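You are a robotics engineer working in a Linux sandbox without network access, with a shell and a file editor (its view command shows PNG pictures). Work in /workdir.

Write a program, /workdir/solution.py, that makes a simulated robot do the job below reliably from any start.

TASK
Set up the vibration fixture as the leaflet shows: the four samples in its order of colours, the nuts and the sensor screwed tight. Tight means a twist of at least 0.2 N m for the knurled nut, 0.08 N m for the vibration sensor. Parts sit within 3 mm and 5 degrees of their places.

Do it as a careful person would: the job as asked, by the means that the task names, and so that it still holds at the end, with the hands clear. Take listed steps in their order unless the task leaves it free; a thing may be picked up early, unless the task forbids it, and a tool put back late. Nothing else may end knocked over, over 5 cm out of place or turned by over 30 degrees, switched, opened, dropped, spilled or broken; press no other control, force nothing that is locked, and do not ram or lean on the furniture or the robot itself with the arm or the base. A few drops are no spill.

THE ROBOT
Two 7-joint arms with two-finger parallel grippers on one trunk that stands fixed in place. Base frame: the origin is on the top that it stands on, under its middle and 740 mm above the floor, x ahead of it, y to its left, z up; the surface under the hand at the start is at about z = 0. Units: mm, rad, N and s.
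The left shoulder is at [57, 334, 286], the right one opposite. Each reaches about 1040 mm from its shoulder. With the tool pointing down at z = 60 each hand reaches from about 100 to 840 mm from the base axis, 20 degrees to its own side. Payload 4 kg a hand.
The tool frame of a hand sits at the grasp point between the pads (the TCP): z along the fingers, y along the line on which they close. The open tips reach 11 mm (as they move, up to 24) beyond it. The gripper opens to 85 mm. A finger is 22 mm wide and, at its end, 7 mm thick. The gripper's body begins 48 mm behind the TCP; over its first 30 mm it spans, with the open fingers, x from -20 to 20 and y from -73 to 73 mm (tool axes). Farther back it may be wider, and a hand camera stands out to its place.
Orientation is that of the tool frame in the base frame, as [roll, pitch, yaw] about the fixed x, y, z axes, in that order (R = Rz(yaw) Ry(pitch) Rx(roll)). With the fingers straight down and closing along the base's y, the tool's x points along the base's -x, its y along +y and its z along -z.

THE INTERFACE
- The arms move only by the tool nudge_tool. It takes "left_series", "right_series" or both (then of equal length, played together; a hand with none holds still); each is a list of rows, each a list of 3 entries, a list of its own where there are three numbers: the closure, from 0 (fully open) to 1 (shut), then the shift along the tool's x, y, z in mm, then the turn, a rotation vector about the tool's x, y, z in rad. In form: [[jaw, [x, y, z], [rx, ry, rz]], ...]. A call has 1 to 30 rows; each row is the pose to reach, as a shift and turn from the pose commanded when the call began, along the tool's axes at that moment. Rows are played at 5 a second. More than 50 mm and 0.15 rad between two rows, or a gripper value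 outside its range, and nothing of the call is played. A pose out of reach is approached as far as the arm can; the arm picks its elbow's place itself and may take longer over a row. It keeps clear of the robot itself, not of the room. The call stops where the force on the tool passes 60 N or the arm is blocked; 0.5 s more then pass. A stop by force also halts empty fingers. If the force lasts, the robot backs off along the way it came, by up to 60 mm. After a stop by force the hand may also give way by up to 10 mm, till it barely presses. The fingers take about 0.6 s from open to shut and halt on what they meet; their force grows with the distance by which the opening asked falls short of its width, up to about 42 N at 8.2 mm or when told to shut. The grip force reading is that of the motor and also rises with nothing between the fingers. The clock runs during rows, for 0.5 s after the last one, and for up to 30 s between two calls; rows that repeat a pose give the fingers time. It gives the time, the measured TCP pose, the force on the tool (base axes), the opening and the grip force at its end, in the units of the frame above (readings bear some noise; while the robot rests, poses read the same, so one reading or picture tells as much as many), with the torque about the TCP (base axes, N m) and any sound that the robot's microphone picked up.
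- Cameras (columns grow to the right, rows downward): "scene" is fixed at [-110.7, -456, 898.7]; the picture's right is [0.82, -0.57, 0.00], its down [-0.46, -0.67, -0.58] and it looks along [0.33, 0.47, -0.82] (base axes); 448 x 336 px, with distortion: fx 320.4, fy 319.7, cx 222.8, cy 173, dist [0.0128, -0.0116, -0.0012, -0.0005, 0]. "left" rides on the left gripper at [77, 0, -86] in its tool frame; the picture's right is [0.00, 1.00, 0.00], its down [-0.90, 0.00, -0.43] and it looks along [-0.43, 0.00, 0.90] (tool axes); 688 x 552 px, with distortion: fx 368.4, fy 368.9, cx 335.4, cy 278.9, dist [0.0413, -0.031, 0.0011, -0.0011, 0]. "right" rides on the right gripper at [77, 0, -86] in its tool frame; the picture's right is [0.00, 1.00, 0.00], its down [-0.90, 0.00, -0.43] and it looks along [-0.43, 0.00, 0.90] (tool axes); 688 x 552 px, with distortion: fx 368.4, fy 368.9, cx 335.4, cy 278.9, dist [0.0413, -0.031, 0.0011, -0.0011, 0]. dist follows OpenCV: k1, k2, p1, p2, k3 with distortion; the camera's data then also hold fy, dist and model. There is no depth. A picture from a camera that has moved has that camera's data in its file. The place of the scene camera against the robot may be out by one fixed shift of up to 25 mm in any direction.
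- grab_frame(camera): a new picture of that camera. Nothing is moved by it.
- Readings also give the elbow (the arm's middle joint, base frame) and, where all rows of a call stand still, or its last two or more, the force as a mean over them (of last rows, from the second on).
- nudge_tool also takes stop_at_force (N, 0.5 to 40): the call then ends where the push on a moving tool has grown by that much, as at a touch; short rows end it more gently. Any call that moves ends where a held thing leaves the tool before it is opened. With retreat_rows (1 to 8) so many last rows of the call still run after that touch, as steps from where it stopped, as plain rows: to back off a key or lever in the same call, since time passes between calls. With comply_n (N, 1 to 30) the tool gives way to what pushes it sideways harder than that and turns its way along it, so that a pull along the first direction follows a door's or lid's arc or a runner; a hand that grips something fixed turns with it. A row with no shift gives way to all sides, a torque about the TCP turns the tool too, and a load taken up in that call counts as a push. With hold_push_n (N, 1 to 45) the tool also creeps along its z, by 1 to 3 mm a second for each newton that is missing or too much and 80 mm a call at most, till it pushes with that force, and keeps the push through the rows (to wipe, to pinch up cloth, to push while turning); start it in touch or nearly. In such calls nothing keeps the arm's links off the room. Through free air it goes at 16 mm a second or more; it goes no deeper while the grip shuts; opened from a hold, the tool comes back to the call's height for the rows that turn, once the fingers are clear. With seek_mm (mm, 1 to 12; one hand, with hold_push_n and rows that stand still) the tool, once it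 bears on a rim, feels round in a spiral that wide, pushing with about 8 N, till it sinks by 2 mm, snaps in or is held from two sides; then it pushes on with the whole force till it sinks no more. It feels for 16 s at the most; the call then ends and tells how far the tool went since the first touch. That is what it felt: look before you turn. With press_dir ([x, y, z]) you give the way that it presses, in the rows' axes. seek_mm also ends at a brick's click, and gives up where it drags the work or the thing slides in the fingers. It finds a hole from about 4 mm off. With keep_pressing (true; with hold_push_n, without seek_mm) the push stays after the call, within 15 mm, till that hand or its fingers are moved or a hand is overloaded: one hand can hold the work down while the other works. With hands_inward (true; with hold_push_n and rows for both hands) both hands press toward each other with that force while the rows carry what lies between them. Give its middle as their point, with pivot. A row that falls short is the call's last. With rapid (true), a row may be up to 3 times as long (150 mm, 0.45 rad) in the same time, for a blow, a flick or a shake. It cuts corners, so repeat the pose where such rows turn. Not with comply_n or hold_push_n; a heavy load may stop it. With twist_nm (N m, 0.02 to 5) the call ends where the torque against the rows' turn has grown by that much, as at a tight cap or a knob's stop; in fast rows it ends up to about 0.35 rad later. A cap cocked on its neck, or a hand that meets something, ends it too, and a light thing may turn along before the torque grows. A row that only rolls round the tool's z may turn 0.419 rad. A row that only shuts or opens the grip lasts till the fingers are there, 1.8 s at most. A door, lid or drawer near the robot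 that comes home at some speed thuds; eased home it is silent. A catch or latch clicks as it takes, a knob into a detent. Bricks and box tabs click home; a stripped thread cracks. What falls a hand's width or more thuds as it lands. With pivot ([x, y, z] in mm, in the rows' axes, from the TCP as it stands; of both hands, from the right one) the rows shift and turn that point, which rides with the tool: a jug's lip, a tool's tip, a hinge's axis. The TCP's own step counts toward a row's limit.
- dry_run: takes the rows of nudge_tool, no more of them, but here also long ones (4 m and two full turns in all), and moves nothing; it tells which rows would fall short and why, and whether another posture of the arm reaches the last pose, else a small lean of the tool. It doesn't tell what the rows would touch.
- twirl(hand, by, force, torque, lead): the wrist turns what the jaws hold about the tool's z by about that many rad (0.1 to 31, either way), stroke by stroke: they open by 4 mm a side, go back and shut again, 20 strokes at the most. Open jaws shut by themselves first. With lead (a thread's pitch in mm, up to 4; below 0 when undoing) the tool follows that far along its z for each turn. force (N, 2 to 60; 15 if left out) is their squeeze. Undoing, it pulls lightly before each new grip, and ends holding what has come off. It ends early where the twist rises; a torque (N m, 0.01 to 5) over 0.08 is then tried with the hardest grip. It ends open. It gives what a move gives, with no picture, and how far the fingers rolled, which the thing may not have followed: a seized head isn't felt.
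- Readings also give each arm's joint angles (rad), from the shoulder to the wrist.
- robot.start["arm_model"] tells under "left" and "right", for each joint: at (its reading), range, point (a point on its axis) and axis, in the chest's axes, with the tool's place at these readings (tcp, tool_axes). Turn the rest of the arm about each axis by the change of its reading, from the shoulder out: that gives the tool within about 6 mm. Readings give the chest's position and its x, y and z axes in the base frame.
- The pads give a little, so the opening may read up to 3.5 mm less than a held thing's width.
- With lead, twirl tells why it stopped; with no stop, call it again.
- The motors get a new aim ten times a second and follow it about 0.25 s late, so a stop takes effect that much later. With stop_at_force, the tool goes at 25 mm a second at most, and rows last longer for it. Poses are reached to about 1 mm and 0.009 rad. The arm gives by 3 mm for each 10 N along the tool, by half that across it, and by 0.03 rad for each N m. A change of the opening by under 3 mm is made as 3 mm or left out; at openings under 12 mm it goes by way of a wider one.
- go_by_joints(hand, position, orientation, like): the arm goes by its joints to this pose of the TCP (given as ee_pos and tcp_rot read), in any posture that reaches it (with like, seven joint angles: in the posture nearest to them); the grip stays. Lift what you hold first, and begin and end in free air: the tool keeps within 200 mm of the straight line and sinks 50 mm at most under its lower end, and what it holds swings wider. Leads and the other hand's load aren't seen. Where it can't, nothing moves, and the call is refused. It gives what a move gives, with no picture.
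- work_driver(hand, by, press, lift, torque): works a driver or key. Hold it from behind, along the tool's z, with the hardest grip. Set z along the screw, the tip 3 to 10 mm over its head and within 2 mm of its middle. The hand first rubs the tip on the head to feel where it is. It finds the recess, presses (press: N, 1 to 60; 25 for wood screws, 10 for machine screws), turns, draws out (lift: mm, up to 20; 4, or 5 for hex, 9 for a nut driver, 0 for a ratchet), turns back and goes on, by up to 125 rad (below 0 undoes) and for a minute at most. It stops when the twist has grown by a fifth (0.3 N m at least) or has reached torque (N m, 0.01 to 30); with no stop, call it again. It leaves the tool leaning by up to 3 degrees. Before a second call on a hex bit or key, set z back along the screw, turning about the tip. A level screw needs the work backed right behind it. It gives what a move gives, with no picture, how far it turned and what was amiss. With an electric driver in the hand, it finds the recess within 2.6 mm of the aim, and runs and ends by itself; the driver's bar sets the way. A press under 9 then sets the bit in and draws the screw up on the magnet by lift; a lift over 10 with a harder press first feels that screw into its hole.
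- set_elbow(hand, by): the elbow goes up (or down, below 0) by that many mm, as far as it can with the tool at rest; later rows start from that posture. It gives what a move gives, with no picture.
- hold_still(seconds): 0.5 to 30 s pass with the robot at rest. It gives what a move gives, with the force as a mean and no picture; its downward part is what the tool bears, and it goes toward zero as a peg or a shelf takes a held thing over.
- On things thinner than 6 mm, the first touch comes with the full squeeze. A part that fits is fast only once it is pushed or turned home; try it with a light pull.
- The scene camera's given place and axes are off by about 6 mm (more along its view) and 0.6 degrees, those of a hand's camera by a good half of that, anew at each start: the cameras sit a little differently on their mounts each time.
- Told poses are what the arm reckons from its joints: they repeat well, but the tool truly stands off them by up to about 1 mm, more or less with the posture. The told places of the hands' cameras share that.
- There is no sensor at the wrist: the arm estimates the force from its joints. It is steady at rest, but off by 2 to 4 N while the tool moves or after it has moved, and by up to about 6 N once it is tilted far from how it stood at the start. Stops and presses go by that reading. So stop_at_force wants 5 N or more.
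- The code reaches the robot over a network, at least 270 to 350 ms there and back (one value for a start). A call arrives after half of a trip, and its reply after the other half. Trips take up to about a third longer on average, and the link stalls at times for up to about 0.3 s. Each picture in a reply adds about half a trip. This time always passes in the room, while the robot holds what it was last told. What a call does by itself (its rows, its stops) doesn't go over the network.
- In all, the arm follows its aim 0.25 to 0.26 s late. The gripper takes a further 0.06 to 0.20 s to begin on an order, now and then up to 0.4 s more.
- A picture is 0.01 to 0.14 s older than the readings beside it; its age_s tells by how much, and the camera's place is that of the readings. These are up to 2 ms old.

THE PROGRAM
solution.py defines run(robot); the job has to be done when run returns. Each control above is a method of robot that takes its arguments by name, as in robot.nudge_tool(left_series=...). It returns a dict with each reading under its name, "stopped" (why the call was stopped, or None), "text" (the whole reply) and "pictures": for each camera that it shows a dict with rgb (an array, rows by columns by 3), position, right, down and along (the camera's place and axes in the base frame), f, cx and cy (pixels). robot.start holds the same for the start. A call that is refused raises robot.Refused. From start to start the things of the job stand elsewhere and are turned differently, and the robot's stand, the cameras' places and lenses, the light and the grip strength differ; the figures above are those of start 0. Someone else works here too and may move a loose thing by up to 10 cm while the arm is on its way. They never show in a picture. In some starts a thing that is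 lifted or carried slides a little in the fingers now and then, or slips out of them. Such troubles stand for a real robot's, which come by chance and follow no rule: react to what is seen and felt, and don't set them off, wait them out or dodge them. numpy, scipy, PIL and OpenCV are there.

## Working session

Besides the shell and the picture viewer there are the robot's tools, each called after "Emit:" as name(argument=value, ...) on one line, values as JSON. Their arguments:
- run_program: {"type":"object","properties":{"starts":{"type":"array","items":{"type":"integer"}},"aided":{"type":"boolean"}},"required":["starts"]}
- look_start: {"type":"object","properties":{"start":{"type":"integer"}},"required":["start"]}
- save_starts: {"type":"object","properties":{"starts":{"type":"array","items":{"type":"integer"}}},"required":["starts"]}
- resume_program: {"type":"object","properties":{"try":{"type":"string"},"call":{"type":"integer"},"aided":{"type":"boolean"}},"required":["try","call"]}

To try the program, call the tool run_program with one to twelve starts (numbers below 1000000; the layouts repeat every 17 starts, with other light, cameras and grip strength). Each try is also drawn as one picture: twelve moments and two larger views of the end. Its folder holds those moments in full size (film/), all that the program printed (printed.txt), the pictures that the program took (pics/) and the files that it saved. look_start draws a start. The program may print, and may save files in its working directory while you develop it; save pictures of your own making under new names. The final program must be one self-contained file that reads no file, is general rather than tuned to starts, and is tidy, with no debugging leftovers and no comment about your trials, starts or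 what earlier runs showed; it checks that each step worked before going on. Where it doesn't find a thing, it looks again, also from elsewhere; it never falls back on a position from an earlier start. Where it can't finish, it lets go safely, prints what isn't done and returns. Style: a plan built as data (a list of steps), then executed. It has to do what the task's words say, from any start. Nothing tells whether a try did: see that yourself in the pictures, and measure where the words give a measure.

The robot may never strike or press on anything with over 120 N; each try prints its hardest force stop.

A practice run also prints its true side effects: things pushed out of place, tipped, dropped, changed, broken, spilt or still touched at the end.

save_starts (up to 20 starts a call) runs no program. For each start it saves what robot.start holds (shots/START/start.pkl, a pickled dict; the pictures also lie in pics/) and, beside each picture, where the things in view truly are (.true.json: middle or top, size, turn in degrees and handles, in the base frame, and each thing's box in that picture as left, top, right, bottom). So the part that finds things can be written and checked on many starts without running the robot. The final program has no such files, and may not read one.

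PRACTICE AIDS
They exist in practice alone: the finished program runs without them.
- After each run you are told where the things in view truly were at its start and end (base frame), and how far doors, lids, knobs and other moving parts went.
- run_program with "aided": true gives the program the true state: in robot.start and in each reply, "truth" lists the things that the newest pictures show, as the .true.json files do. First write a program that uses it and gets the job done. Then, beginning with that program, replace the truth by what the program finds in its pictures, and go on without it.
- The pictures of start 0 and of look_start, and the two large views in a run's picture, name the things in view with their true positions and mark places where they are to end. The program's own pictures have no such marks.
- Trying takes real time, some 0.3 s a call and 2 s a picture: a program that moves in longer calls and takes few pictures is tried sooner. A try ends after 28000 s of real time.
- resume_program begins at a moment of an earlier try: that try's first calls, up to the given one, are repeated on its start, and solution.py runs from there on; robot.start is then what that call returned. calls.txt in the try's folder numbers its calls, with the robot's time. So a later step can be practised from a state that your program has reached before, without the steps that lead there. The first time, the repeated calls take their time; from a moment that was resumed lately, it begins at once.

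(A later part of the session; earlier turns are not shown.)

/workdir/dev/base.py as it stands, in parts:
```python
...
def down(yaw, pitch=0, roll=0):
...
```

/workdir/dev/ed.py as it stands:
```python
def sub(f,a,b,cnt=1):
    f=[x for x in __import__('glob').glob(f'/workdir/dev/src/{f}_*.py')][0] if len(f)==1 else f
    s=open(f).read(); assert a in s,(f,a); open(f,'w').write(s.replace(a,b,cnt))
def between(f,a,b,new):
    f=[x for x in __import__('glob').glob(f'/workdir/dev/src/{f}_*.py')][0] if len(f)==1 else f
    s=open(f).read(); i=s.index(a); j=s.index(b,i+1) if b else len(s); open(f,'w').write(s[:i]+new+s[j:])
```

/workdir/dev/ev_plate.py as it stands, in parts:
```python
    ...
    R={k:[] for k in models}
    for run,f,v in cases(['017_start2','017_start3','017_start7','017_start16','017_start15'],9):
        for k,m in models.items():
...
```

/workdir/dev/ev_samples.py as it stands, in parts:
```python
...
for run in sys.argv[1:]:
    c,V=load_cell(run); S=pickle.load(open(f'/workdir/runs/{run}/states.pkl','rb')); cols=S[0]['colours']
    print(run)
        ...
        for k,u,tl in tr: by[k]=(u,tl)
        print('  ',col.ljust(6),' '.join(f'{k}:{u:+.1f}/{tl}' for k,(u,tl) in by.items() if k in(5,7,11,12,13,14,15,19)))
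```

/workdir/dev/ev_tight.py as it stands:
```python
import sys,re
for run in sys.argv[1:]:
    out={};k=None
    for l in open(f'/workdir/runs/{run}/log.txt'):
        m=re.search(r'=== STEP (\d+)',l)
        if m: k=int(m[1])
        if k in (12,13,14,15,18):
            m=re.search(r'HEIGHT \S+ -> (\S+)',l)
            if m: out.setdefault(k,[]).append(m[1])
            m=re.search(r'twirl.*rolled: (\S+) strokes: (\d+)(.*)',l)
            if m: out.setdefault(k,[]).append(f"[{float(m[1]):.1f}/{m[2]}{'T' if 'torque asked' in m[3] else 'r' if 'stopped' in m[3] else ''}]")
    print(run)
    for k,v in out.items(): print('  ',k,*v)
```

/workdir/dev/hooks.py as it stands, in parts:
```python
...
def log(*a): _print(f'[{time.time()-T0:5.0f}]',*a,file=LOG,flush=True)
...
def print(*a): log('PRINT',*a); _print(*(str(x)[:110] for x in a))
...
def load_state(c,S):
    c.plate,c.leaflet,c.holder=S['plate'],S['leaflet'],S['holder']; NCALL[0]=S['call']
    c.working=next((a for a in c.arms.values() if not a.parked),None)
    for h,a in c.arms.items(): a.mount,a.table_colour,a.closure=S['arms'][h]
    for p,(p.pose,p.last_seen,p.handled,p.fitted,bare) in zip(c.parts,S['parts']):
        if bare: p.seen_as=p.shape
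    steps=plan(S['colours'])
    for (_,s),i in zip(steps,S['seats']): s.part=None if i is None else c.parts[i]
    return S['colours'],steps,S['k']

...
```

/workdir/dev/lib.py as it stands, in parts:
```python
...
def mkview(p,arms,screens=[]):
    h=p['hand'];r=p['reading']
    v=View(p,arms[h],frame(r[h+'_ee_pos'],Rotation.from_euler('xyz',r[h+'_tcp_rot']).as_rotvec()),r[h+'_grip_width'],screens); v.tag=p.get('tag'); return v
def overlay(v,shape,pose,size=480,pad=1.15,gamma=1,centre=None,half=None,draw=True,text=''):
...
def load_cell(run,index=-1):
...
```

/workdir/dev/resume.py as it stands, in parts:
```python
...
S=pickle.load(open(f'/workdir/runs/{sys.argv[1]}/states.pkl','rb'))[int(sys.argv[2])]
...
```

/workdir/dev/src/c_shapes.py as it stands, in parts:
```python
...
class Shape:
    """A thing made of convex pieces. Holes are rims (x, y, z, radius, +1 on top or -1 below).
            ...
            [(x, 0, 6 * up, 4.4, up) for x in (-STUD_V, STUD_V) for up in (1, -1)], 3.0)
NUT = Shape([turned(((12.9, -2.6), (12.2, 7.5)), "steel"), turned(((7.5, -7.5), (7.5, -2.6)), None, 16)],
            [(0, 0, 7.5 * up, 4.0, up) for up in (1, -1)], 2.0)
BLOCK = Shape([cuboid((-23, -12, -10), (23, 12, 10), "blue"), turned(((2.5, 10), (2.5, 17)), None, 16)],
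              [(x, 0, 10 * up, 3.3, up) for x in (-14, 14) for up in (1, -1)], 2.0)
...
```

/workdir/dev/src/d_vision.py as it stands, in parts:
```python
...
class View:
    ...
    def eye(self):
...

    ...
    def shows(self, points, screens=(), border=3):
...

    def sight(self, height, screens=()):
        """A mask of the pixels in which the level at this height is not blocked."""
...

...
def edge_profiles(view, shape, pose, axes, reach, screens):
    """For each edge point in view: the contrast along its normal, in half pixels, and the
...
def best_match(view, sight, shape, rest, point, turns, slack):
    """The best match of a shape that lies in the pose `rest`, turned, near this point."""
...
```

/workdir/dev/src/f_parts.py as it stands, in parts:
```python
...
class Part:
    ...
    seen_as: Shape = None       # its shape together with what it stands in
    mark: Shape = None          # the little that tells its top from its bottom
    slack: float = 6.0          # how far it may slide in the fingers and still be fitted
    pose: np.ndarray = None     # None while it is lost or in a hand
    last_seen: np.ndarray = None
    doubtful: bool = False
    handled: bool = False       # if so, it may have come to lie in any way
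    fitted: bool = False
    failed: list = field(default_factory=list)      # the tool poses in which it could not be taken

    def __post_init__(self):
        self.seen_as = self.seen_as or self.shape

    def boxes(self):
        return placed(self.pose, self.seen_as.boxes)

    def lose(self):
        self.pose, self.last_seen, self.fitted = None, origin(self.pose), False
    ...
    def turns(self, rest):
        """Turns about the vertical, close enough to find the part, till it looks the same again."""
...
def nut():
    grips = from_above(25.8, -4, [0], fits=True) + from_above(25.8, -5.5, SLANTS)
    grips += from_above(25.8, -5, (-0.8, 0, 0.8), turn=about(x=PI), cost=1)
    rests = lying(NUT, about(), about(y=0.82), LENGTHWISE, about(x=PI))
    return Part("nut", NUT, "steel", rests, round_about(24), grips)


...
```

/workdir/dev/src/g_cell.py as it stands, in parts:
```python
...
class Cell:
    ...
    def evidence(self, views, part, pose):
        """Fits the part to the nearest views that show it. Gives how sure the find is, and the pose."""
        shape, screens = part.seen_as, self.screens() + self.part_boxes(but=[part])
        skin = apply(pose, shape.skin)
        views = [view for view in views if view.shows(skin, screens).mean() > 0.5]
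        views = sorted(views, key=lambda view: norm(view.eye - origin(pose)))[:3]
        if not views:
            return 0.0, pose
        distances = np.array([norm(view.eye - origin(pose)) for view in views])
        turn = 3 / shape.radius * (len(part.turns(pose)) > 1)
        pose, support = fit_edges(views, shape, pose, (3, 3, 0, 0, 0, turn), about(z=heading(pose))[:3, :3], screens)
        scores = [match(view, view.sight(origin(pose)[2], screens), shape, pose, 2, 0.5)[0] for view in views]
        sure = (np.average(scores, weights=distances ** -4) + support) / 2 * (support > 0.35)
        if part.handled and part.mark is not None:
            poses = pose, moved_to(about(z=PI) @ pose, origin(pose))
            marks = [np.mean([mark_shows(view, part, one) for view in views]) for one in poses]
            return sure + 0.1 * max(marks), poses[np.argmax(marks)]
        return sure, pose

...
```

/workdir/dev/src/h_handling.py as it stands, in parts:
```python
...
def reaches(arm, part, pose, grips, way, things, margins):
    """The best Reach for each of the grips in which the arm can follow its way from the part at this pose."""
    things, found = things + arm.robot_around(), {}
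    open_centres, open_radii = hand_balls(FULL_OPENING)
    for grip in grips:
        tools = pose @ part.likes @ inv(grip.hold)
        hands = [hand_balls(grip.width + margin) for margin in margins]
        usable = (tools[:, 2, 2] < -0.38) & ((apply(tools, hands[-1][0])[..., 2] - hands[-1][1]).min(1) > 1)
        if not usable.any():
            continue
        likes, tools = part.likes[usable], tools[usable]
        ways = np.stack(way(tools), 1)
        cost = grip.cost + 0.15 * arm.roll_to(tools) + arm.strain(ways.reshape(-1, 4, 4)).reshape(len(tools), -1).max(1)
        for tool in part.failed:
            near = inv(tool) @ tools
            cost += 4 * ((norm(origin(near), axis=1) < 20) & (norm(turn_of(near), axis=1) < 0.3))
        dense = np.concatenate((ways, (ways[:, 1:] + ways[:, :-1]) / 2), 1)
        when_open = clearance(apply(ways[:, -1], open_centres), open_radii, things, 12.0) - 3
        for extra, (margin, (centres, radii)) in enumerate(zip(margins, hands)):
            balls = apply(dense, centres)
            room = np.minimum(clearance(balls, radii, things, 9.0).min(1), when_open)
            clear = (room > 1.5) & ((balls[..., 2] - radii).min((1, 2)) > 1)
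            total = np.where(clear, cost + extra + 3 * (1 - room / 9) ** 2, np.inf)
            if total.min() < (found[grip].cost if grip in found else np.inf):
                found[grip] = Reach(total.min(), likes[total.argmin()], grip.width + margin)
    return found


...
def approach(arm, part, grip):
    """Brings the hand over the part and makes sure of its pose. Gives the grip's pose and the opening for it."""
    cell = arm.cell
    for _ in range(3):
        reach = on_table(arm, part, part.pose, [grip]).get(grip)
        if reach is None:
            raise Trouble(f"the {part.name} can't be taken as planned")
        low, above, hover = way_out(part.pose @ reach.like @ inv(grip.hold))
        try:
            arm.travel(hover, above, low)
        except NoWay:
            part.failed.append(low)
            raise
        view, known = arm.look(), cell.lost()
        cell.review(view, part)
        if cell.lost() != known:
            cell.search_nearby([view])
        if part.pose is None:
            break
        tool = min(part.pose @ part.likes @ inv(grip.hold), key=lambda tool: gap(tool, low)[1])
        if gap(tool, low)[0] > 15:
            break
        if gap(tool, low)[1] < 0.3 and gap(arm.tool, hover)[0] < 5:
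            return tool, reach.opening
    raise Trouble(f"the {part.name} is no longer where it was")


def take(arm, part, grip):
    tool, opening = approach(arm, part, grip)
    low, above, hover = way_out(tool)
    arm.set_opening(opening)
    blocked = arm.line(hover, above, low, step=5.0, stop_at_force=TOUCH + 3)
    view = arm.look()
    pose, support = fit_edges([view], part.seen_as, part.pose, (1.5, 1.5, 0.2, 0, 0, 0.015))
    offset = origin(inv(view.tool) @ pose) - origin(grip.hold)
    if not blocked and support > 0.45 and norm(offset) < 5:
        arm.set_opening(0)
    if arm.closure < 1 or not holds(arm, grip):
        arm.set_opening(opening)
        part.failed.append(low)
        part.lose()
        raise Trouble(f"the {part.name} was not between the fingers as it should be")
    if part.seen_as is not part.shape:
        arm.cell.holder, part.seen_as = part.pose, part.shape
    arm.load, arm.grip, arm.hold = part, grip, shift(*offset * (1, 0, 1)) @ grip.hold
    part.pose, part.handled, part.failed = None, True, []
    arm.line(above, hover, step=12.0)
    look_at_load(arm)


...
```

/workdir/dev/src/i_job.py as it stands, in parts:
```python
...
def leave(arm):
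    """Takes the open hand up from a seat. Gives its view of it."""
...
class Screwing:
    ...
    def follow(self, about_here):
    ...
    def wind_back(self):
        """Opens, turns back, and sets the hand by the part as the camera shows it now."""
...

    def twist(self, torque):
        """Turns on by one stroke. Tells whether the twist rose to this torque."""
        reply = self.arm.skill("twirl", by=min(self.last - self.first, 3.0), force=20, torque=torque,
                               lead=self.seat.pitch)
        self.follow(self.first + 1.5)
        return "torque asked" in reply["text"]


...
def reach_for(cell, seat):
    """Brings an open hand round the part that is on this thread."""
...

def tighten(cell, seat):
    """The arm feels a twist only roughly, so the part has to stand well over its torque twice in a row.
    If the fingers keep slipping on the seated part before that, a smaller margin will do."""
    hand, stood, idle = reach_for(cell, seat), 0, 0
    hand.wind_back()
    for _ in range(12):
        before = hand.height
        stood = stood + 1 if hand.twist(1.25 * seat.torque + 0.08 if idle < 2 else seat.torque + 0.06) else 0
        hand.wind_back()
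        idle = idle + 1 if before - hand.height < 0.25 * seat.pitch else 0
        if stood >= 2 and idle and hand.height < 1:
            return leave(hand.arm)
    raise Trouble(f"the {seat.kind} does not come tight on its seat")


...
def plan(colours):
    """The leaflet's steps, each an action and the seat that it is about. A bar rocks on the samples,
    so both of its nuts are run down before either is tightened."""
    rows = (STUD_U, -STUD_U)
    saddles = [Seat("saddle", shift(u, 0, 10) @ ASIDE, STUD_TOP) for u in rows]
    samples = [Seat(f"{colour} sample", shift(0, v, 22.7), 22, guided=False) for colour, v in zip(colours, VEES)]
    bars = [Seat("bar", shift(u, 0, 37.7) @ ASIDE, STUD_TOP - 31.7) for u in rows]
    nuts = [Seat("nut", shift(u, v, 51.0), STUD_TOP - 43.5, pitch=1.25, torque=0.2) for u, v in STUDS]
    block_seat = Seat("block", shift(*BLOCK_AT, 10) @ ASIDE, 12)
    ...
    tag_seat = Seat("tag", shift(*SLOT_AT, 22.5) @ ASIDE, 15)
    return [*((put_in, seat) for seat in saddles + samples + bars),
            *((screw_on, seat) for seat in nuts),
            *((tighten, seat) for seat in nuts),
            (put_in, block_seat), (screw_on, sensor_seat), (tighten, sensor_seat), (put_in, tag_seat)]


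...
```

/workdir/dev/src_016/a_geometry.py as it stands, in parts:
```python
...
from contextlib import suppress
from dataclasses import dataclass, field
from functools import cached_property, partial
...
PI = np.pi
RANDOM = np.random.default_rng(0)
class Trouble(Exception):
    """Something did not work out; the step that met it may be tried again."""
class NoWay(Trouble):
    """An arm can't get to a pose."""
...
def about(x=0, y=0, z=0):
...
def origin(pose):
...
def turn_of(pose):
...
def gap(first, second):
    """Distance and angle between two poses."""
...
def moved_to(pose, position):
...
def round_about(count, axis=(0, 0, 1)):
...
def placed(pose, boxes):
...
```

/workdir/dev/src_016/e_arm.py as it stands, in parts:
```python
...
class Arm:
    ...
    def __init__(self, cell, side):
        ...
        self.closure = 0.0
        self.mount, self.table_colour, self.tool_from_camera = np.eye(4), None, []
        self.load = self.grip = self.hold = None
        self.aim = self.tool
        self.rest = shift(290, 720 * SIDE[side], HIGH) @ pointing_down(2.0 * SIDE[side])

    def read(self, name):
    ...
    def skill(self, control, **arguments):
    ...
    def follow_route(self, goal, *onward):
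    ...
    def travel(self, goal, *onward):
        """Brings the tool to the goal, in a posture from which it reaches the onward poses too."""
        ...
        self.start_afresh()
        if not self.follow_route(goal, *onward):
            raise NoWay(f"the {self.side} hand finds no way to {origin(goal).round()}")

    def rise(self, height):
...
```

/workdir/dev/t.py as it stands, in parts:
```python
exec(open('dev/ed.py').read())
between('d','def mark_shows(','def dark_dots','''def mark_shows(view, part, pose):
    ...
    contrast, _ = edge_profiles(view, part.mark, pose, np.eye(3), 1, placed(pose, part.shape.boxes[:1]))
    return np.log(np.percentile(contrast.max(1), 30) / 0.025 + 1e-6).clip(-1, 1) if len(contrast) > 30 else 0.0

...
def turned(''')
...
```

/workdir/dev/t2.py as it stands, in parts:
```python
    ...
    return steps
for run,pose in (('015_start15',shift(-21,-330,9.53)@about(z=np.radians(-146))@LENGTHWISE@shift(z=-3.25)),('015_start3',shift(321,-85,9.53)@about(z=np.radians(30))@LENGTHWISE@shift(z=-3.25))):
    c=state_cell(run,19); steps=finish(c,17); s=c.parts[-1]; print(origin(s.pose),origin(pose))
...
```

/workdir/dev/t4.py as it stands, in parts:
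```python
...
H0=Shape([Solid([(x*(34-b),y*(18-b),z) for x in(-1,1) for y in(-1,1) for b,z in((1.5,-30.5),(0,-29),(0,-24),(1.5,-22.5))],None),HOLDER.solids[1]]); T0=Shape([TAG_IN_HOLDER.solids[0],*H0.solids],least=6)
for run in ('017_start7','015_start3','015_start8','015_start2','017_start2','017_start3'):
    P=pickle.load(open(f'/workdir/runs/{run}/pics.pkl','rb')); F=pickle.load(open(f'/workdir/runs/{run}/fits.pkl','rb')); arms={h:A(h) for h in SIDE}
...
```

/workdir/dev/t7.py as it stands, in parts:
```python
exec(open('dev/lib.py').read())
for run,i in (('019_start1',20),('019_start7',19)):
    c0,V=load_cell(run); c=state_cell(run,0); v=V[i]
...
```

```bash
cd /workdir && python3 - <<'E'
exec(open('dev/ed.py').read())
sub('c','''NUT = Shape([turned(((12.9, -2.6), (12.2, 7.5)), "steel"), turned(((7.5, -7.5), (7.5, -2.6)), None, 16)],
            [(0, 0, 7.5 * up, 4.0, up) for up in (1, -1)], 2.0)
''','''NUT = Shape([turned(((12.9, -2.6), (12.2, 7.5)), "steel"), turned(((8.1, -7.5), (8.1, -2.6)), None, 24)],
            [(0, 0, 7.5 * up, 4.0, up) for up in (1, -1)], 2.0)
NUT_BOSS = Shape([turned(((8.1, -7.5), (8.1, -3)), None, 24)], spacing=0.7)
''')
sub('f','''Part("nut", NUT, "steel", rests, round_about(24), grips)''','''Part("nut", NUT, "steel", rests, round_about(24), grips, mark=NUT_BOSS)''')
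E
cat > dev/t8.py <<'E'
exec(open('dev/lib.py').read())
cases=[]
for run in ['019_start7','019_start1','019_start5','015_start15','015_start2','015_start3','015_start8','017_start16','017_start7']:
    c,V=load_cell(run); seen=set(); __import__('gc').collect()
    for i,v in enumerate(V):
        if v is None: continue
        for t in v.truth or []:
            if 'nut' in t['name'] and t['centre'][2]<14 and norm(v.eye-t['centre'])<260 and v.shows(np.array([t['centre']],float)+[(0,0,8)],c.screens(),border=40)[0] and v.reading[v.arm.side+'_grip_width']>60:
                key=(tuple(t['centre']),)
                if t['tilt']>5 or key not in seen and RANDOM.random()<0.6: cases.append((run,i,v,t,c.screens()))
                seen.add(key)
print(len(cases))
class C(Cell):
    def __init__(s,scr): s.scr=scr; s.parts=[]
    def screens(s): return s.scr
n=nut(); 
for run,i,v,t,scr in sorted(cases,key=lambda x:x[3]['tilt']):
    c=C(scr); sight=v.sight(8,scr); row=[]; tot=[]
    for rest in n.rests:
        pose=best_match(v,sight,NUT,rest,np.array(t['centre']),n.turns(rest),12)[1]; s,pose=c.evidence([v],n,pose)
        con,_=edge_profiles(v,NUT_BOSS,pose,np.eye(3),1,placed(pose,NUT.boxes[:1]))
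        m=np.log(np.percentile(con.max(1),30)/0.016+1e-6).clip(-1,1) if len(con)>30 else 0
        row.append(f'{s:.2f}{0.1*m:+.2f}({len(con):3d})'); tot.append(s+0.1*m)
    print(run,i,t['tilt'],round(norm(v.eye-t['centre'])),*row,'->',np.argmax(tot))
E
python3 dev/t8.py
```

```text
55
019_start7 11 0 240 0.90+0.00(  0) 0.70+0.00(  0) 0.00+0.03( 42) 0.67-0.10(123) -> 0
019_start7 35 0 258 0.88+0.00(  0) 0.56+0.00(  3) 0.00-0.02(120) 0.73-0.07(122) -> 0
019_start7 102 0 189 0.92+0.00(  0) 0.78+0.00(  0) 0.00-0.08(123) 0.73-0.10(120) -> 0
019_start7 118 0 187 0.92+0.00(  0) 0.00+0.00(  0) 0.00-0.02(122) 0.68-0.08(119) -> 0
019_start7 122 0 191 0.87+0.00(  0) 0.77+0.00(  0) 0.00-0.08(123) 0.65-0.10(119) -> 0
019_start7 153 0 184 0.89+0.00(  0) 0.78+0.00(  0) 0.00+0.10( 46) 0.68-0.10(118) -> 0
019_start1 81 0 189 0.89+0.00(  0) 0.80+0.00(  0) 0.00+0.01( 32) 0.00-0.10(118) -> 0
019_start1 111 0 208 0.89+0.00(  0) 0.68+0.00(  0) 0.52-0.10( 45) 0.00-0.10(122) -> 0
019_start5 11 0 244 0.92+0.00(  0) 0.72+0.00(  0) 0.50+0.05( 46) 0.70-0.10(122) -> 0
019_start5 94 0 184 0.82+0.00(  0) 0.78+0.00(  0) 0.00-0.04(123) 0.00-0.10(118) -> 0
019_start5 109 0 223 0.93+0.00(  0) 0.56+0.00(  0) 0.00-0.02(123) 0.74-0.10(122) -> 0
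019_start5 109 0 185 0.88+0.00(  0) 0.80+0.00(  0) 0.50+0.10( 46) 0.00-0.10(118) -> 0
019_start5 128 0 184 0.86+0.00(  0) 0.77+0.00(  0) 0.50-0.03( 45) 0.62-0.10(118) -> 0
015_start15 52 0 256 0.85+0.00(  0) 0.87+0.00(  0) 0.46+0.04( 93) 0.66-0.07(112) -> 1
015_start15 74 0 185 0.86+0.00(  0) 0.79+0.00(  0) 0.49+0.10( 45) 0.68-0.09(118) -> 0
015_start2 4 0 255 0.92+0.00(  0) 0.72+0.00(  0) 0.00-0.05( 85) 0.68-0.09(122) -> 0
015_start2 28 0 222 0.92+0.00(  0) 0.57+0.00(  0) 0.00-0.03( 85) 0.71-0.09(123) -> 0
015_start2 41 0 182 0.87+0.00(  0) 0.74+0.00(  0) 0.00+0.02(123) 0.00-0.10(121) -> 0
015_start2 99 0 228 0.91+0.00(  0) 0.64+0.10(119) 0.48+0.00(  0) 0.69-0.10(119) -> 0
015_start2 118 0 182 0.84+0.00(  0) 0.73+0.00(  0) 0.00+0.00( 46) 0.62-0.10(119) -> 0
015_start3 11 0 254 0.91+0.00(  0) 0.66+0.00(  0) 0.00+0.01( 47) 0.73-0.10(123) -> 0
015_start3 29 0 228 0.93+0.00(  0) 0.53+0.00(  0) 0.56-0.07( 47) 0.69-0.10(122) -> 0
015_start3 47 0 173 0.92+0.00(  0) 0.00+0.00(  0) 0.00-0.03(123) 0.67-0.10(116) -> 0
015_start8 32 0 188 0.82+0.00(  0) 0.69+0.00(  0) 0.00+0.10( 45) 0.00-0.10(118) -> 0
015_start8 36 0 187 0.81+0.00(  0) 0.71+0.00(  0) 0.00+0.10( 44) 0.00-0.10(118) -> 0
017_start16 36 0 256 0.92+0.00(  0) 0.72+0.10(122) 0.60+0.00(  0) 0.77-0.06( 77) -> 0
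017_start16 48 0 240 0.96+0.00(  0) 0.62+0.10(120) 0.50+0.00(  0) 0.73-0.10( 94) -> 0
017_start16 94 0 186 0.87+0.00(  0) 0.81+0.00(  0) 0.00+0.04( 48) 0.00-0.07(118) -> 0
017_start7 55 0 185 0.90+0.00(  0) 0.87+0.00(  0) 0.00-0.09( 85) 0.69-0.10(118) -> 0
017_start7 91 0 189 0.90+0.00(  0) 0.80+0.00(  0) 0.00-0.01( 65) 0.68-0.09(118) -> 0
017_start7 121 0 188 0.93+0.00(  0) 0.00+0.00(  0) 0.50+0.10( 47) 0.67-0.08(119) -> 0
019_start7 147 17 184 0.75+0.00(  0) 0.81+0.00(  0) 0.00+0.10( 47) 0.00-0.07(119) -> 1
019_start7 148 17 187 0.83+0.00(  0) 0.70+0.00(  0) 0.52+0.03(120) 0.71-0.10(119) -> 0
019_start7 149 17 189 0.87+0.00(  0) 0.00+0.00(  0) 0.00-0.01( 86) 0.68-0.09(102) -> 0
015_start15 69 47 200 0.39+0.00(  0) 0.74+0.00( 13) 0.00+0.04( 44) 0.00-0.01(120) -> 1
015_start15 70 47 187 0.40+0.00(  0) 0.00+0.00(  0) 0.00+0.01(123) 0.00+0.05(120) -> 0
015_start15 140 90 188 0.52+0.00(  0) 0.00+0.00( 23) 0.77+0.10( 33) 0.55+0.10(119) -> 2
015_start2 37 90 185 0.45+0.00( 19) 0.00-0.07(122) 0.65-0.10(119) 0.47+0.07(122) -> 2
015_start3 86 90 200 0.00+0.00(  0) 0.00+0.00(  0) 0.55+0.03( 45) 0.44+0.07( 73) -> 2
015_start3 92 90 200 0.36+0.00(  0) 0.00+0.00(  0) 0.00+0.02( 45) 0.49+0.05( 89) -> 3
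015_start3 94 90 186 0.00+0.00( 20) 0.00-0.05(120) 0.64-0.07(120) 0.00+0.04(122) -> 2
015_start3 96 90 201 0.48+0.00(  0) 0.00+0.00(  0) 0.68+0.10( 45) 0.46+0.06( 73) -> 2
019_start7 84 180 173 0.82+0.00(  0) 0.62+0.00(  0) 0.47-0.00(123) 0.80+0.10(113) -> 3
019_start7 117 180 191 0.70+0.00(  0) 0.69+0.00(  0) 0.00+0.00( 28) 0.82+0.10(119) -> 3
019_start7 138 180 197 0.80+0.00(  0) 0.65+0.00(  0) 0.00+0.10( 35) 0.78+0.10(119) -> 3
019_start7 139 180 186 0.72+0.00(  0) 0.69+0.00(  0) 0.00+0.07( 31) 0.80+0.10(119) -> 3
019_start7 143 180 191 0.72+0.00(  0) 0.66+0.00(  0) 0.00+0.02(120) 0.76+0.08(120) -> 3
015_start2 33 180 196 0.81+0.00(  0) 0.63+0.00(  0) 0.00+0.10( 40) 0.75+0.10(120) -> 3
015_start3 33 180 183 0.76+0.00(  0) 0.69+0.00(  0) 0.00+0.00( 27) 0.80+0.03(120) -> 3
015_start3 36 180 182 0.66+0.00(  0) 0.61+0.00(  0) 0.49+0.00( 23) 0.80+0.10(119) -> 3
015_start3 39 180 183 0.68+0.00(  0) 0.57+0.00(  0) 0.48+0.07( 32) 0.82+0.10(120) -> 3
015_start3 59 180 180 0.73+0.00(  0) 0.66+0.00(  0) 0.49+0.10( 45) 0.76+0.10(115) -> 3
015_start3 63 180 187 0.65+0.00(  0) 0.00+0.00(  0) 0.00+0.06(123) 0.71+0.09(118) -> 3
015_start3 75 180 187 0.00+0.00(  0) 0.61+0.00(  0) 0.55+0.00( 29) 0.73+0.10(121) -> 3
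015_start3 78 180 185 0.63+0.00(  0) 0.58+0.00(  0) 0.51+0.03( 35) 0.70+0.10(120) -> 3
```

```bash
cd /workdir && python3 - <<'E'
exec(open('dev/ed.py').read())
sub('d','/ 0.025 + 1e-6','/ 0.018 + 1e-6')
sub('g','''        if part.handled and part.mark is not None:
            poses = pose, moved_to(about(z=PI) @ pose, origin(pose))
            marks''','''        poses, body = (pose, moved_to(about(z=PI) @ pose, origin(pose))), part.shape.boxes[0].pose
        if part.handled and part.mark is not None and gap(poses[0] @ body, poses[1] @ body)[0] < 1:
            marks''')
E
python3 dev/ev_samples.py 019_start1 019_start5 019_start7 019_start15 019_start16 017_start16 017_start7 017_start3 017_start2 2>&1 | cut -c1-150; python3 dev/ev_tight.py 019_start16 019_start1 019_start5 019_start7
```

```text
019_start1
   red    5:+0.6/1 7:+0.6/2 11:+0.6/3 12:-0.4/8 13:-0.4/8 14:-0.4/8 15:-0.4/7 19:-0.4/7
   blue   5:-1.3/0 7:-1.3/0 11:-1.3/0 12:-1.3/5 13:-1.3/8 14:-1.3/8 15:-1.3/8 19:-1.3/8
   white  5:-0.2/3 7:-0.2/4 11:-0.2/5 12:-0.2/8 13:-0.2/8 14:-1.2/8 15:-1.2/8 19:-1.2/8
   green  5:-0.1/0 7:-0.1/0 11:-0.1/0 12:-0.1/6 13:-0.1/8 14:-0.1/8 15:-0.1/8 19:-0.1/8
019_start5
   red    5:+1.1/1 7:+1.1/1 11:+1.1/1 12:+0.1/8 13:+0.1/8 14:+0.1/8 15:+0.1/8 19:+0.1/8
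   blue   5:-0.0/0 7:-0.0/0 11:-0.0/0 12:-1.0/6 13:-1.0/7 14:-1.0/7 15:-1.0/7 19:-1.0/7
   white  5:-0.1/3 7:-0.1/4 11:-0.1/4 12:-0.1/7 13:-0.1/7 14:-0.1/7 15:-0.1/7 19:-0.1/7
   green  5:-0.2/0 7:-0.2/0 11:-0.2/0 12:-0.2/0 13:-0.2/1 14:-0.2/1 15:-0.2/8 19:-0.2/8
019_start7
   red    5:+0.0/1 7:+1.0/1 11:+1.0/1 12:+1.0/8 13:+1.0/8 14:+1.0/8 15:+1.0/8 19:+1.0/8
   blue   5:+0.2/0 7:+0.2/0 11:+0.2/0 12:+0.2/8 13:+0.2/7 14:+0.2/7 15:+0.2/7 19:+0.2/7
   white  5:+0.4/5 7:+0.4/5 11:+0.4/7 12:+0.4/8 13:+0.4/7 14:+0.4/7 15:+0.4/7 19:+0.4/7
   green  5:+0.7/0 7:+0.7/0 11:+0.7/0 12:+0.7/8 13:+0.7/8 14:+0.7/8 15:+0.7/8 19:+0.7/8
019_start15
   red    5:+1.3/1 7:+1.3/1 11:+1.3/1 12:-0.7/8 13:-0.7/8 14:-0.7/8 15:-0.7/8 19:-0.7/8
   blue   5:+0.3/1 7:+0.3/1 11:+0.3/1 12:-0.7/1 13:-0.7/9 14:-0.7/8 15:-0.7/8 19:-0.7/8
   white  5:+0.2/6 7:+0.2/7 11:+0.2/7 12:+0.2/7 13:+0.2/9 14:+0.2/8 15:+0.2/8 19:+0.2/8
   green  5:+0.2/0 7:+0.2/0 11:+0.2/0 12:-0.8/0 13:-0.8/0 14:-0.8/0 15:-0.8/8 19:-0.8/8
019_start16
   red    5:-0.2/1 7:-0.2/1 11:-0.2/1 12:-1.0/8 13:-1.0/8 14:-1.0/8 15:-1.0/8 19:-1.0/8
   blue   5:-0.2/130 7:-0.2/130 11:-0.2/130 12:-3.1/128 13:-3.1/127 14:-3.1/127 15:-3.1/127 19:-3.1/127
   white  5:+0.5/0 7:+0.5/0 11:+0.5/0 12:-0.2/7 13:-0.2/8 14:-0.2/8 15:-0.2/7 19:-0.2/7
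   green  5:+0.5/0 7:+0.5/0 11:+0.5/0 12:+0.5/0 13:+0.5/1 14:+0.5/1 15:+0.5/7 19:+0.5/7
017_start16
   red    5:+0.8/2 7:+0.8/2 11:+0.8/2
   blue   5:+0.3/0 7:+0.3/0 11:+0.3/0
   white  5:+1.2/0 7:+1.2/0 11:+0.5/2
   green  5:+1.4/0 7:+1.4/0 11:+1.4/0
017_start7
   red    5:-0.8/4 7:-0.8/6 11:-0.8/7 12:-0.8/8 13:-0.8/8 14:-0.8/8 15:-0.8/8
   blue   5:+0.3/179 7:+0.3/179 11:+0.3/179 12:+0.3/172 13:+0.3/172 14:+0.3/171 15:+0.3/172
   white  5:+0.5/0 7:+0.5/0 11:+0.5/1 12:+0.5/7 13:+0.5/8 14:+0.5/8 15:+0.5/8
   green  5:+0.7/0 7:+0.7/0 11:+0.7/0 12:+0.7/1 13:+0.7/8 14:+0.7/8 15:+0.7/8
017_start3
   red    5:+0.7/2 7:+0.7/2 11:+0.7/2 12:-0.3/8 13:-0.3/8 14:-0.3/8 15:-0.3/8 19:-0.3/8
   blue   5:-0.1/3 7:-0.1/4 11:-0.1/4 12:-0.1/8 13:-0.1/7 14:-0.1/7 15:-0.1/7 19:-0.1/7
   white  5:-0.9/10 7:-0.9/9 11:-0.9/9 12:-0.9/8 13:-0.9/7 14:-0.9/7 15:-0.9/7 19:-0.9/7
   green  5:-0.7/0 7:-0.7/1 11:-0.7/1 12:-0.7/0 13:-0.7/1 14:-1.7/8 15:-1.7/8 19:-1.7/8
017_start2
   red    5:-1.4/0 7:-1.4/0 11:-1.4/4 12:-1.5/7 13:-1.5/7 14:-1.5/7 15:-1.5/7 19:-1.5/7
   blue   5:-1.5/0 7:-1.5/0 11:-1.5/3 12:-1.5/7 13:-1.5/7 14:-1.5/7 15:-1.5/7 19:-1.5/7
   white  5:-0.5/0 7:-0.5/1 11:-0.5/1 12:-0.5/3 13:-0.5/8 14:-0.5/8 15:-0.5/8 19:-0.5/8
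   green  5:-0.5/0 7:-0.5/1 11:-0.5/1 12:-0.5/5 13:-0.5/7 14:-0.5/7 15:-0.5/7 19:-0.5/7
019_start16
   12 0.81 0.58 [3.0/2] 0.06 [1.2/3T] -0.11 [1.4/4T] -0.23
   13 0.80 0.65 [3.0/2] -0.03 [3.0/2] -0.16 [0.0/2T] -0.20 [0.0/2T] -0.14
   14 1.00 0.63 [2.3/3T] 0.02 [0.0/2T] 0.03
   15 0.76 0.60 [3.0/2] -0.00 [3.0/2] -0.19 [0.3/2T] -0.27 [0.0/2T] -0.33
   18 0.20 0.44 [3.0/2] 0.08 [3.0/2] -0.27 [0.4/2T] -0.27 [0.2/2T] -0.28
019_start1
   12 0.81 0.70 [3.0/2] 0.18 [0.3/2T] 0.12 [0.0/2T] 0.07
   13 0.45 0.47 [3.0/2] 0.04 [0.4/2T] 0.06 [0.0/2T] 0.09
   14 0.60 0.62 [2.4/3T] 0.09 [3.0/2] 0.06 [3.0/3] 0.12 [0.0/2T] 0.03 [3.0/2] 0.06 [3.0/2] 0.11 [3.0/2] 0.07 [3.0/2] 0.05 [0.0/2T] 0.08 [0.0/2T] 0.05
   15 0.58 0.62 [2.6/3T] 0.19 [0.0/2T] 0.12
   18 0.50 0.68 [3.0/2] 0.46 [3.0/2] 0.01 [2.0/3T] -0.26 [0.0/2T] -0.30
019_start5
   12 0.54 0.69 [3.0/2] 0.07 [3.0/2] -0.25 [0.0/2T] -0.25 [0.0/2T] -0.23
   13 0.52 0.81 [3.0/2] 0.28 [3.0/2] 0.03 [0.0/2T] 0.03 [0.0/2T] -0.03
   14 0.78 0.63 [3.0/2] 0.08 [1.6/3T] -0.35 [0.3/2T] -0.30
   15 0.53 0.68 [3.0/2] 0.19 [3.0/2] 0.05 [2.4/4T] 0.03 [0.0/2T] 0.01
   18 0.04 0.45 [3.0/2] 0.18 [3.0/2] -0.17 [3.0/2] -0.52 [0.2/2T] -0.54 [0.2/2T] -0.51
019_start7
   12 0.24 0.16 [2.7/3T] -0.12 [3.0/2] -0.26 [0.0/2T] -0.38 [0.0/2T] -0.37
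   13 -0.33 -0.13 [3.0/2] -0.30 [0.4/2T] -0.37 [0.4/2T] -0.39
   14 0.87 0.69 [3.0/2] 0.17 [0.9/2T] 0.03 [0.0/2T] 0.01
   15 0.80 0.78 [3.0/2] 0.18 [2.7/6T] 0.19 [3.0/5] 0.17 [1.3/4T] 0.20 [0.0/2T] 0.22
   18 -0.06 0.66 [3.0/2] 0.28 [1.7/3T] 0.16 [0.3/2T] 0.12
```

```bash
cd /workdir && grep -h twirl runs/019_start7/log.txt | sed -n '1p;2p;3p;12p;13p' | cut -c1-900; grep -n "STEP 12" runs/019_start16/log.txt runs/019_start15/log.txt; tail -1 runs/019_start16/calls.txt; grep "STEP\|END" runs/019_start16/log.txt
```

```text
[ 1448] 758 twirl  {'hand': 'right', 'by': 3.0, 'force': 20, 'torque': 0.33, 'lead': 1.25} t=1560 [332.3 145.2  88.9] F [-1.3  0.1 -0.5] M [ 0.01 -0.22  0.05] w 38.3 q [1.056, 0.782, 0.014, 1.421, -0.012, 0.948, 0.23] fingers rolled: 2.723 strokes: 3 stopped: the twist at the wrist rose to the torque asked for
[ 1476] 763 twirl  {'hand': 'right', 'by': 3.0, 'force': 20, 'torque': 0.33, 'lead': 1.25} t=1580 [332.2 144.8  88.5] F [-0.6  0.9 -1. ] M [-0.05 -0.02 -0.11] w 38.9 q [1.112, 0.782, 0.119, 1.424, -0.106, 0.951, -0.693] fingers rolled: 3.002 strokes: 2
[ 1500] 769 twirl  {'hand': 'right', 'by': 3.0, 'force': 20, 'torque': 0.26, 'lead': 1.25} t=1601 [331.2 145.8  89.3] F [-2.6  0.7 -0.2] M [-0.03 -0.36  0.01] w 39.2 q [0.918, 0.798, -0.237, 1.421, 0.209, 0.953, 1.803] fingers rolled: 0.035 strokes: 2 stopped: the twist at the wrist rose to the torque asked for
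[ 1768] 849 twirl  {'hand': 'right', 'by': 3.0, 'force': 20, 'torque': 0.33, 'lead': 1.25} t=1832 [268.1 -46.4  88.9] F [-0.1 -0.9 -0.4] M [ 0.15  0.08 -0.13] w 39.2 q [0.923, 0.456, -0.012, 2.121, 0.007, 0.571, 0.476] fingers rolled: 2.67 strokes: 6 stopped: the twist at the wrist rose to the torque asked for
[ 1826] 855 twirl  {'hand': 'right', 'by': 3.0, 'force': 20, 'torque': 0.33, 'lead': 1.25} t=1871 [268.1 -46.6  89.2] F [ 0.2  2.1 -0.2] M [-0.35  0.18 -0.01] w 39.2 q [0.798, 0.461, -0.171, 2.122, 0.129, 0.567, 0.222] fingers rolled: 3.002 strokes: 5
runs/019_start16/log.txt:960:[ 1101] === STEP 12 nut call 574
runs/019_start15/log.txt:1068:[ 1239] === STEP 12 nut call 680
904 1915.0 s nudge_tool
[  212] === STEP 0 saddle call 98
[  252] === STEP 1 saddle call 119
[  293] === STEP 2 red sample call 140
[  338] === STEP 3 blue sample call 162
[  407] === STEP 4 white sample call 200
[  452] === STEP 5 green sample call 222
[  503] === STEP 6 bar call 249
[  538] === STEP 7 bar call 270
[  573] === STEP 8 nut call 291
[  735] === STEP 9 nut call 365
[  857] === STEP 10 nut call 433
[  985] === STEP 11 nut call 508
[ 1101] === STEP 12 nut call 574
[ 1218] === STEP 13 nut call 602
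[ 1327] === STEP 14 nut call 633
[ 1397] === STEP 15 nut call 656
[ 1509] === STEP 16 block call 688
[ 1592] === STEP 17 sensor call 736
[ 1724] === STEP 18 sensor call 827
[ 1784] === STEP 19 tag call 862
[ 1834] === END
```

```bash
cd /workdir && python3 - <<'E'
exec(open('dev/ed.py').read())
sub('e','''        self.load = self.grip = self.hold = None
''','''        self.load = self.grip = self.hold = None
        self.failed = []        # the tool poses that it did not get to, or in which it did not get hold of a part
''')
sub('e','''        if not self.follow_route(goal, *onward):
            raise NoWay(''','''        if not self.follow_route(goal, *onward):
            self.failed += onward[-1:]
            raise NoWay(''')
sub('f','''    failed: list = field(default_factory=list)      # the tool poses in which it could not be taken
''','')
sub('a','from dataclasses import dataclass, field','from dataclasses import dataclass')
sub('h','''        for tool in part.failed:
            near = inv(tool) @ tools
            cost += 4 * ((norm(origin(near), axis=1) < 20) & (norm(turn_of(near), axis=1) < 0.3))
''','''        for tool in arm.failed:
            near = inv(tool) @ tools
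            cost += (norm(origin(near), axis=1) < 35) * (2 + 3 * (norm(turn_of(near), axis=1) < 0.3))
''')
sub('h','''        try:
            arm.travel(hover, above, low)
        except NoWay:
            part.failed.append(low)
            raise
''','''        arm.travel(hover, above, low)
''')
sub('h','part.failed.append(low)','arm.failed.append(low)')
sub('h','part.pose, part.handled, part.failed = None, True, []','part.pose, part.handled = None, True')
sub('i','''    def twist(self, torque):
        """Turns on by one stroke. Tells whether the twist rose to this torque."""
        reply = self.arm.skill("twirl", by=min(self.last - self.first, 3.0), force=20, torque=torque,
                               lead=self.seat.pitch)
        self.follow(self.first + 1.5)
        return "torque asked" in reply["text"]
''','''    def twist(self, torque, squeeze):
        """Turns on by one stroke. Tells whether the twist rose to this torque, and whether the part went down."""
        before = self.height
        reply = self.arm.skill("twirl", by=min(self.last - self.first, 3.0), force=squeeze, torque=torque,
                               lead=self.seat.pitch)
        self.follow(self.first + 1.5)
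        self.wind_back()
        return "torque asked" in reply["text"], before - self.height > 0.25 * self.seat.pitch
''')
between('i','def tighten(cell, seat):','# -----','''def snug(cell, seat):
    """Turns the part on till a light grip slips on it."""
    hand = reach_for(cell, seat)
    hand.wind_back()
    for _ in range(6):
        _, sank = hand.twist(0.08, squeeze=9)
        if not sank:
            return leave(hand.arm)
    raise Trouble(f"the {seat.kind} does not come to bear")


def tighten(cell, seat):
    """The arm feels a twist only roughly, so the part has to stand well over its torque twice in a row.
    If the fingers keep slipping on the seated part before that, a smaller margin will do."""
    hand, stood, idle = reach_for(cell, seat), 0, 0
    hand.wind_back()
    for _ in range(12):
        rose, sank = hand.twist(1.25 * seat.torque + 0.08 if idle < 2 else seat.torque + 0.06, squeeze=20)
        stood, idle = (stood + 1) * rose, (idle + 1) * (not sank)
        if stood >= 2 and idle and hand.height < 1:
            return leave(hand.arm)
    raise Trouble(f"the {seat.kind} does not come tight on its seat")


''')
sub('i','''            *((screw_on, seat) for seat in nuts),
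            *((tighten, seat) for seat in nuts),
''','''            *((action, seat) for action in (screw_on, snug, tighten) for seat in nuts),
''')
sub('i','''A bar rocks on the samples,
    so both of its nuts are run down before either is tightened."""''','''A bar rocks on the samples and
    squeezes them out if it is clamped alone, so all nuts are run down, and all are snug, before any is tightened."""''')
sub('dev/hooks.py',"for (_,s),i in zip(steps,S['seats']): s.part=None if i is None else c.parts[i]","for (_,s),i in list(zip(steps,S['seats']))[:None if len(steps)==len(S['seats']) else 12]: s.part=None if i is None else c.parts[i]")
E
sed -i 's/if k in(5,7,11,12,13,14,15,19)/if k in(5,11,12,13,14,15,16,17,18,19,23)/' dev/ev_samples.py; sed -i 's/if k in (12,13,14,15,18)/if k in (12,13,14,15,16,17,18,19,22)/' dev/ev_tight.py
python3 dev/resume.py 019_start16 12 20 && dev/build.sh dev/hooks.py dev/resume_data.py dev/x_steps.py; grep -n "failed" dev/src/*.py
```

```text
resume at call 574
2207 solution.py
dev/src/e_arm.py:17:        self.failed = []        # the tool poses that it did not get to, or in which it did not get hold of a part
dev/src/e_arm.py:218:            self.failed += onward[-1:]
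dev/src/h_handling.py:30:        for tool in arm.failed:
dev/src/h_handling.py:188:        arm.failed.append(low)
dev/src/i_job.py:315:    raise Trouble(f"{TRIES} tries have failed")
```

Emit:
resume_program(try="019_start16", call=574, aided=true)

```text
start 16: the program ran to its end; ended at 1675 s after 200 calls; force stops 0; side effects: none; picture: runs/020_start16/film.png
truly, at the start (base frame, mm): vee saddle middle [224.0, 272.0, 10.0], turned 41.0 degrees; clamp bar middle [537.0, 311.0, 6.0], turned -45.0 degrees; vee saddle middle [456.0, 290.0, 10.0], turned -60.0 degrees; clamp bar middle [606.0, 350.0, 6.0], turned -35.0 degrees; red mated pair middle [231.0, -91.0, 13.0], turned -132.0 degrees; blue mated pair middle [-24.0, 104.0, 13.0], turned 151.0 degrees; white mated pair middle [126.0, -143.0, 13.0], turned -40.0 degrees; green mated pair middle [-76.0, -153.0, 13.0], turned 36.0 degrees; sensor block middle [-101.0, -17.0, 14.0], turned -39.0 degrees; lot tag middle [152.0, -257.0, 31.0], turned -127.0 degrees; knurled nut middle [441.0, 33.0, 8.0], turned -76.0 degrees; knurled nut middle [30.0, -140.0, 8.0], turned -15.0 degrees; knurled nut middle [238.0, -202.0, 8.0], turned 151.0 degrees; vibration sensor middle [307.0, -90.0, 9.0], turned -61.0 degrees; leaflet middle [559.0, -57.0, 133.0], turned -133.0 degrees; tag holder middle [152.0, -257.0, 12.0], turned -127.0 degrees
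truly, at the end (base frame, mm): vee saddle middle [341.0, 84.0, 28.0], turned 45.0 degrees; clamp bar middle [295.0, 129.0, 55.0], turned -135.0 degrees; vee saddle middle [296.0, 129.0, 28.0], turned -135.0 degrees; clamp bar middle [340.0, 84.0, 55.0], turned -135.0 degrees; red mated pair middle [362.0, 153.0, 40.0], turned -135.0 degrees; blue mated pair middle [332.0, 123.0, 40.0], turned -135.0 degrees; white mated pair middle [303.0, 93.0, 40.0], turned 45.0 degrees; green mated pair middle [274.0, 62.0, 40.0], turned -135.0 degrees; sensor block middle [-101.0, -17.0, 14.0], turned -39.0 degrees; lot tag middle [152.0, -257.0, 31.0], turned -127.0 degrees; knurled nut middle [228.0, 61.0, 69.0], turned -138.0 degrees; knurled nut middle [363.0, 197.0, 69.0], turned -179.0 degrees; knurled nut middle [273.0, 16.0, 69.0], turned -27.0 degrees; vibration sensor middle [307.0, -90.0, 9.0], turned -61.0 degrees
ALL DONE
```

```bash
cd /workdir; ls runs/020_start16 | head; python3 dev/ev_tight.py 020_start16; grep -h twirl runs/020_start16/log.txt | cut -c1-420 | sed 's/q \[[^]]*\]//' | head -12; sed -i "s/cols=S\[0\]\['colours'\]/cols=next(iter(S.values()))['colours']/" dev/ev_samples.py; python3 dev/ev_samples.py 020_start16
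```

```text
calls.txt
cell.pkl
film
film.png
fits.pkl
log.txt
pics
pics.pkl
printed.txt
solution.py
020_start16
   12 0.79 0.64 [3.0/2] 0.04 [0.5/2T] -0.08
   13 0.88 0.55 [3.0/2] 0.14 [0.8/2T] -0.10
   14 0.89 0.63 [2.4/3T] 0.18 [0.0/2T] 0.09
   15 0.67 0.58 [2.5/4T] 0.11 [0.0/2T] 0.02
   16 0.23 0.04 [0.6/2T] -0.07 [0.3/2T] -0.08
   17 0.06 0.04 [1.6/2T] 0.03 [0.4/2T] -0.09
   18 0.40 0.13 [0.0/2T] 0.12 [0.2/2T] 0.11
   19 0.18 0.01 [2.4/3T] -0.44 [3.0/2] -0.49 [3.0/3] -0.50 [0.3/2T] -0.45 [0.3/2T] -0.41
[  727] 583 twirl  {'hand': 'left', 'by': 3.0, 'force': 9, 'torque': 0.08, 'lead': 1.25} t=1175 [408.5 151.2  89. ] F [-1.   0.6 -0.7] M [-0.09 -0.32 -0.05] w 38.7  fingers rolled: 3.002 strokes: 2
[  760] 589 twirl  {'hand': 'left', 'by': 3.0, 'force': 9, 'torque': 0.08, 'lead': 1.25} t=1197 [408.6 151.9  89. ] F [ 0.2  1.6 -0.9] M [-0.08 -0.13 -0.12] w 38.4  fingers rolled: 0.471 strokes: 2 stopped: the twist at the wrist rose to the torque asked for
[  804] 606 twirl  {'hand': 'left', 'by': 3.0, 'force': 9, 'torque': 0.08, 'lead': 1.25} t=1228 [272.6  15.5  89. ] F [-2.7  1.1 -1.1] M [-0.01 -0.47  0.05] w 38.4  fingers rolled: 3.002 strokes: 2
[  835] 612 twirl  {'hand': 'left', 'by': 3.0, 'force': 9, 'torque': 0.08, 'lead': 1.25} t=1253 [272.7  15.5  88.6] F [-2.5  1.4  0.4] M [-0.19 -0.28 -0.06] w 38.7  fingers rolled: 0.838 strokes: 2 stopped: the twist at the wrist rose to the torque asked for
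[  872] 629 twirl  {'hand': 'left', 'by': 3.0, 'force': 9, 'torque': 0.08, 'lead': 1.25} t=1289 [362.8 195.9  89.4] F [-1.2  1.8 -2.3] M [-0.18 -0.2  -0.07] w 38.4  fingers rolled: 2.374 strokes: 3 stopped: the twist at the wrist rose to the torque asked for
[  892] 635 twirl  {'hand': 'left', 'by': 3.0, 'force': 9, 'torque': 0.08, 'lead': 1.25} t=1308 [363.3 196.8  88.6] F [ 0.4  1.1 -1.6] M [-0.06  0.07  0.02] w 38.4  fingers rolled: 0.017 strokes: 2 stopped: the twist at the wrist rose to the torque asked for
[  958] 652 twirl  {'hand': 'left', 'by': 3.0, 'force': 9, 'torque': 0.08, 'lead': 1.25} t=1355 [227.5  60.9  88.9] F [-0.5 -0.5 -0.3] M [ 0.15 -0.14  0.06] w 38.4  fingers rolled: 2.548 strokes: 4 stopped: the twist at the wrist rose to the torque asked for
[  977] 657 twirl  {'hand': 'left', 'by': 3.0, 'force': 9, 'torque': 0.08, 'lead': 1.25} t=1373 [227.6  60.9  89.1] F [-2.6  1.3 -1.6] M [-0.16 -0.43 -0.08] w 38.7  fingers rolled: 0.035 strokes: 2 stopped: the twist at the wrist rose to the torque asked for
[ 1015] 674 twirl  {'hand': 'left', 'by': 3.0, 'force': 20, 'torque': 0.33, 'lead': 1.25} t=1407 [408.6 151.1  88.5] F [-0.6 -0.9 -1.8] M [ 0.32 -0.16  0.03] w 39.2  fingers rolled: 0.593 strokes: 2 stopped: the twist at the wrist rose to the torque asked for
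[ 1041] 679 twirl  {'hand': 'left', 'by': 3.0, 'force': 20, 'torque': 0.33, 'lead': 1.25} t=1424 [408.7 151.6  88.9] F [-2.   1.7 -3.2] M [-0.2  -0.41  0.03] w 39.2  fingers rolled: 0.297 strokes: 2 stopped: the twist at the wrist rose to the torque asked for
[ 1098] 697 twirl  {'hand': 'left', 'by': 3.0, 'force': 20, 'torque': 0.33, 'lead': 1.25} t=1466 [273.   15.5  89.7] F [-0.4  1.2 -0.2] M [-0.03 -0.17 -0.03] w 39.2  fingers rolled: 1.623 strokes: 2 stopped: the twist at the wrist rose to the torque asked for
[ 1125] 703 twirl  {'hand': 'left', 'by': 3.0, 'force': 20, 'torque': 0.33, 'lead': 1.25} t=1486 [273.4  16.2  88.3] F [ 0.3  1.5 -2.1] M [-0.24 -0.06  0.07] w 39.2  fingers rolled: 0.367 strokes: 2 stopped: the twist at the wrist rose to the torque asked for
020_start16
   red    12:-0.2/1 13:-1.7/7 14:-1.7/7 15:-1.7/7 16:-1.7/7 17:-1.7/7 18:-1.7/7 19:-1.7/8
   blue   12:-1.7/127 13:-1.7/127 14:-1.7/127 15:-1.7/127 16:-1.7/127 17:-1.7/127 18:-1.7/127 19:-1.7/127
   white  12:-0.2/1 13:-1.0/7 14:-1.0/7 15:-1.0/7 16:-1.0/7 17:-1.0/7 18:-1.0/7 19:-1.0/7
   green  12:+0.5/0 13:+0.5/0 14:+0.5/0 15:+0.5/1 16:+0.5/5 17:+0.5/8 18:+0.5/8 19:+0.5/8
```

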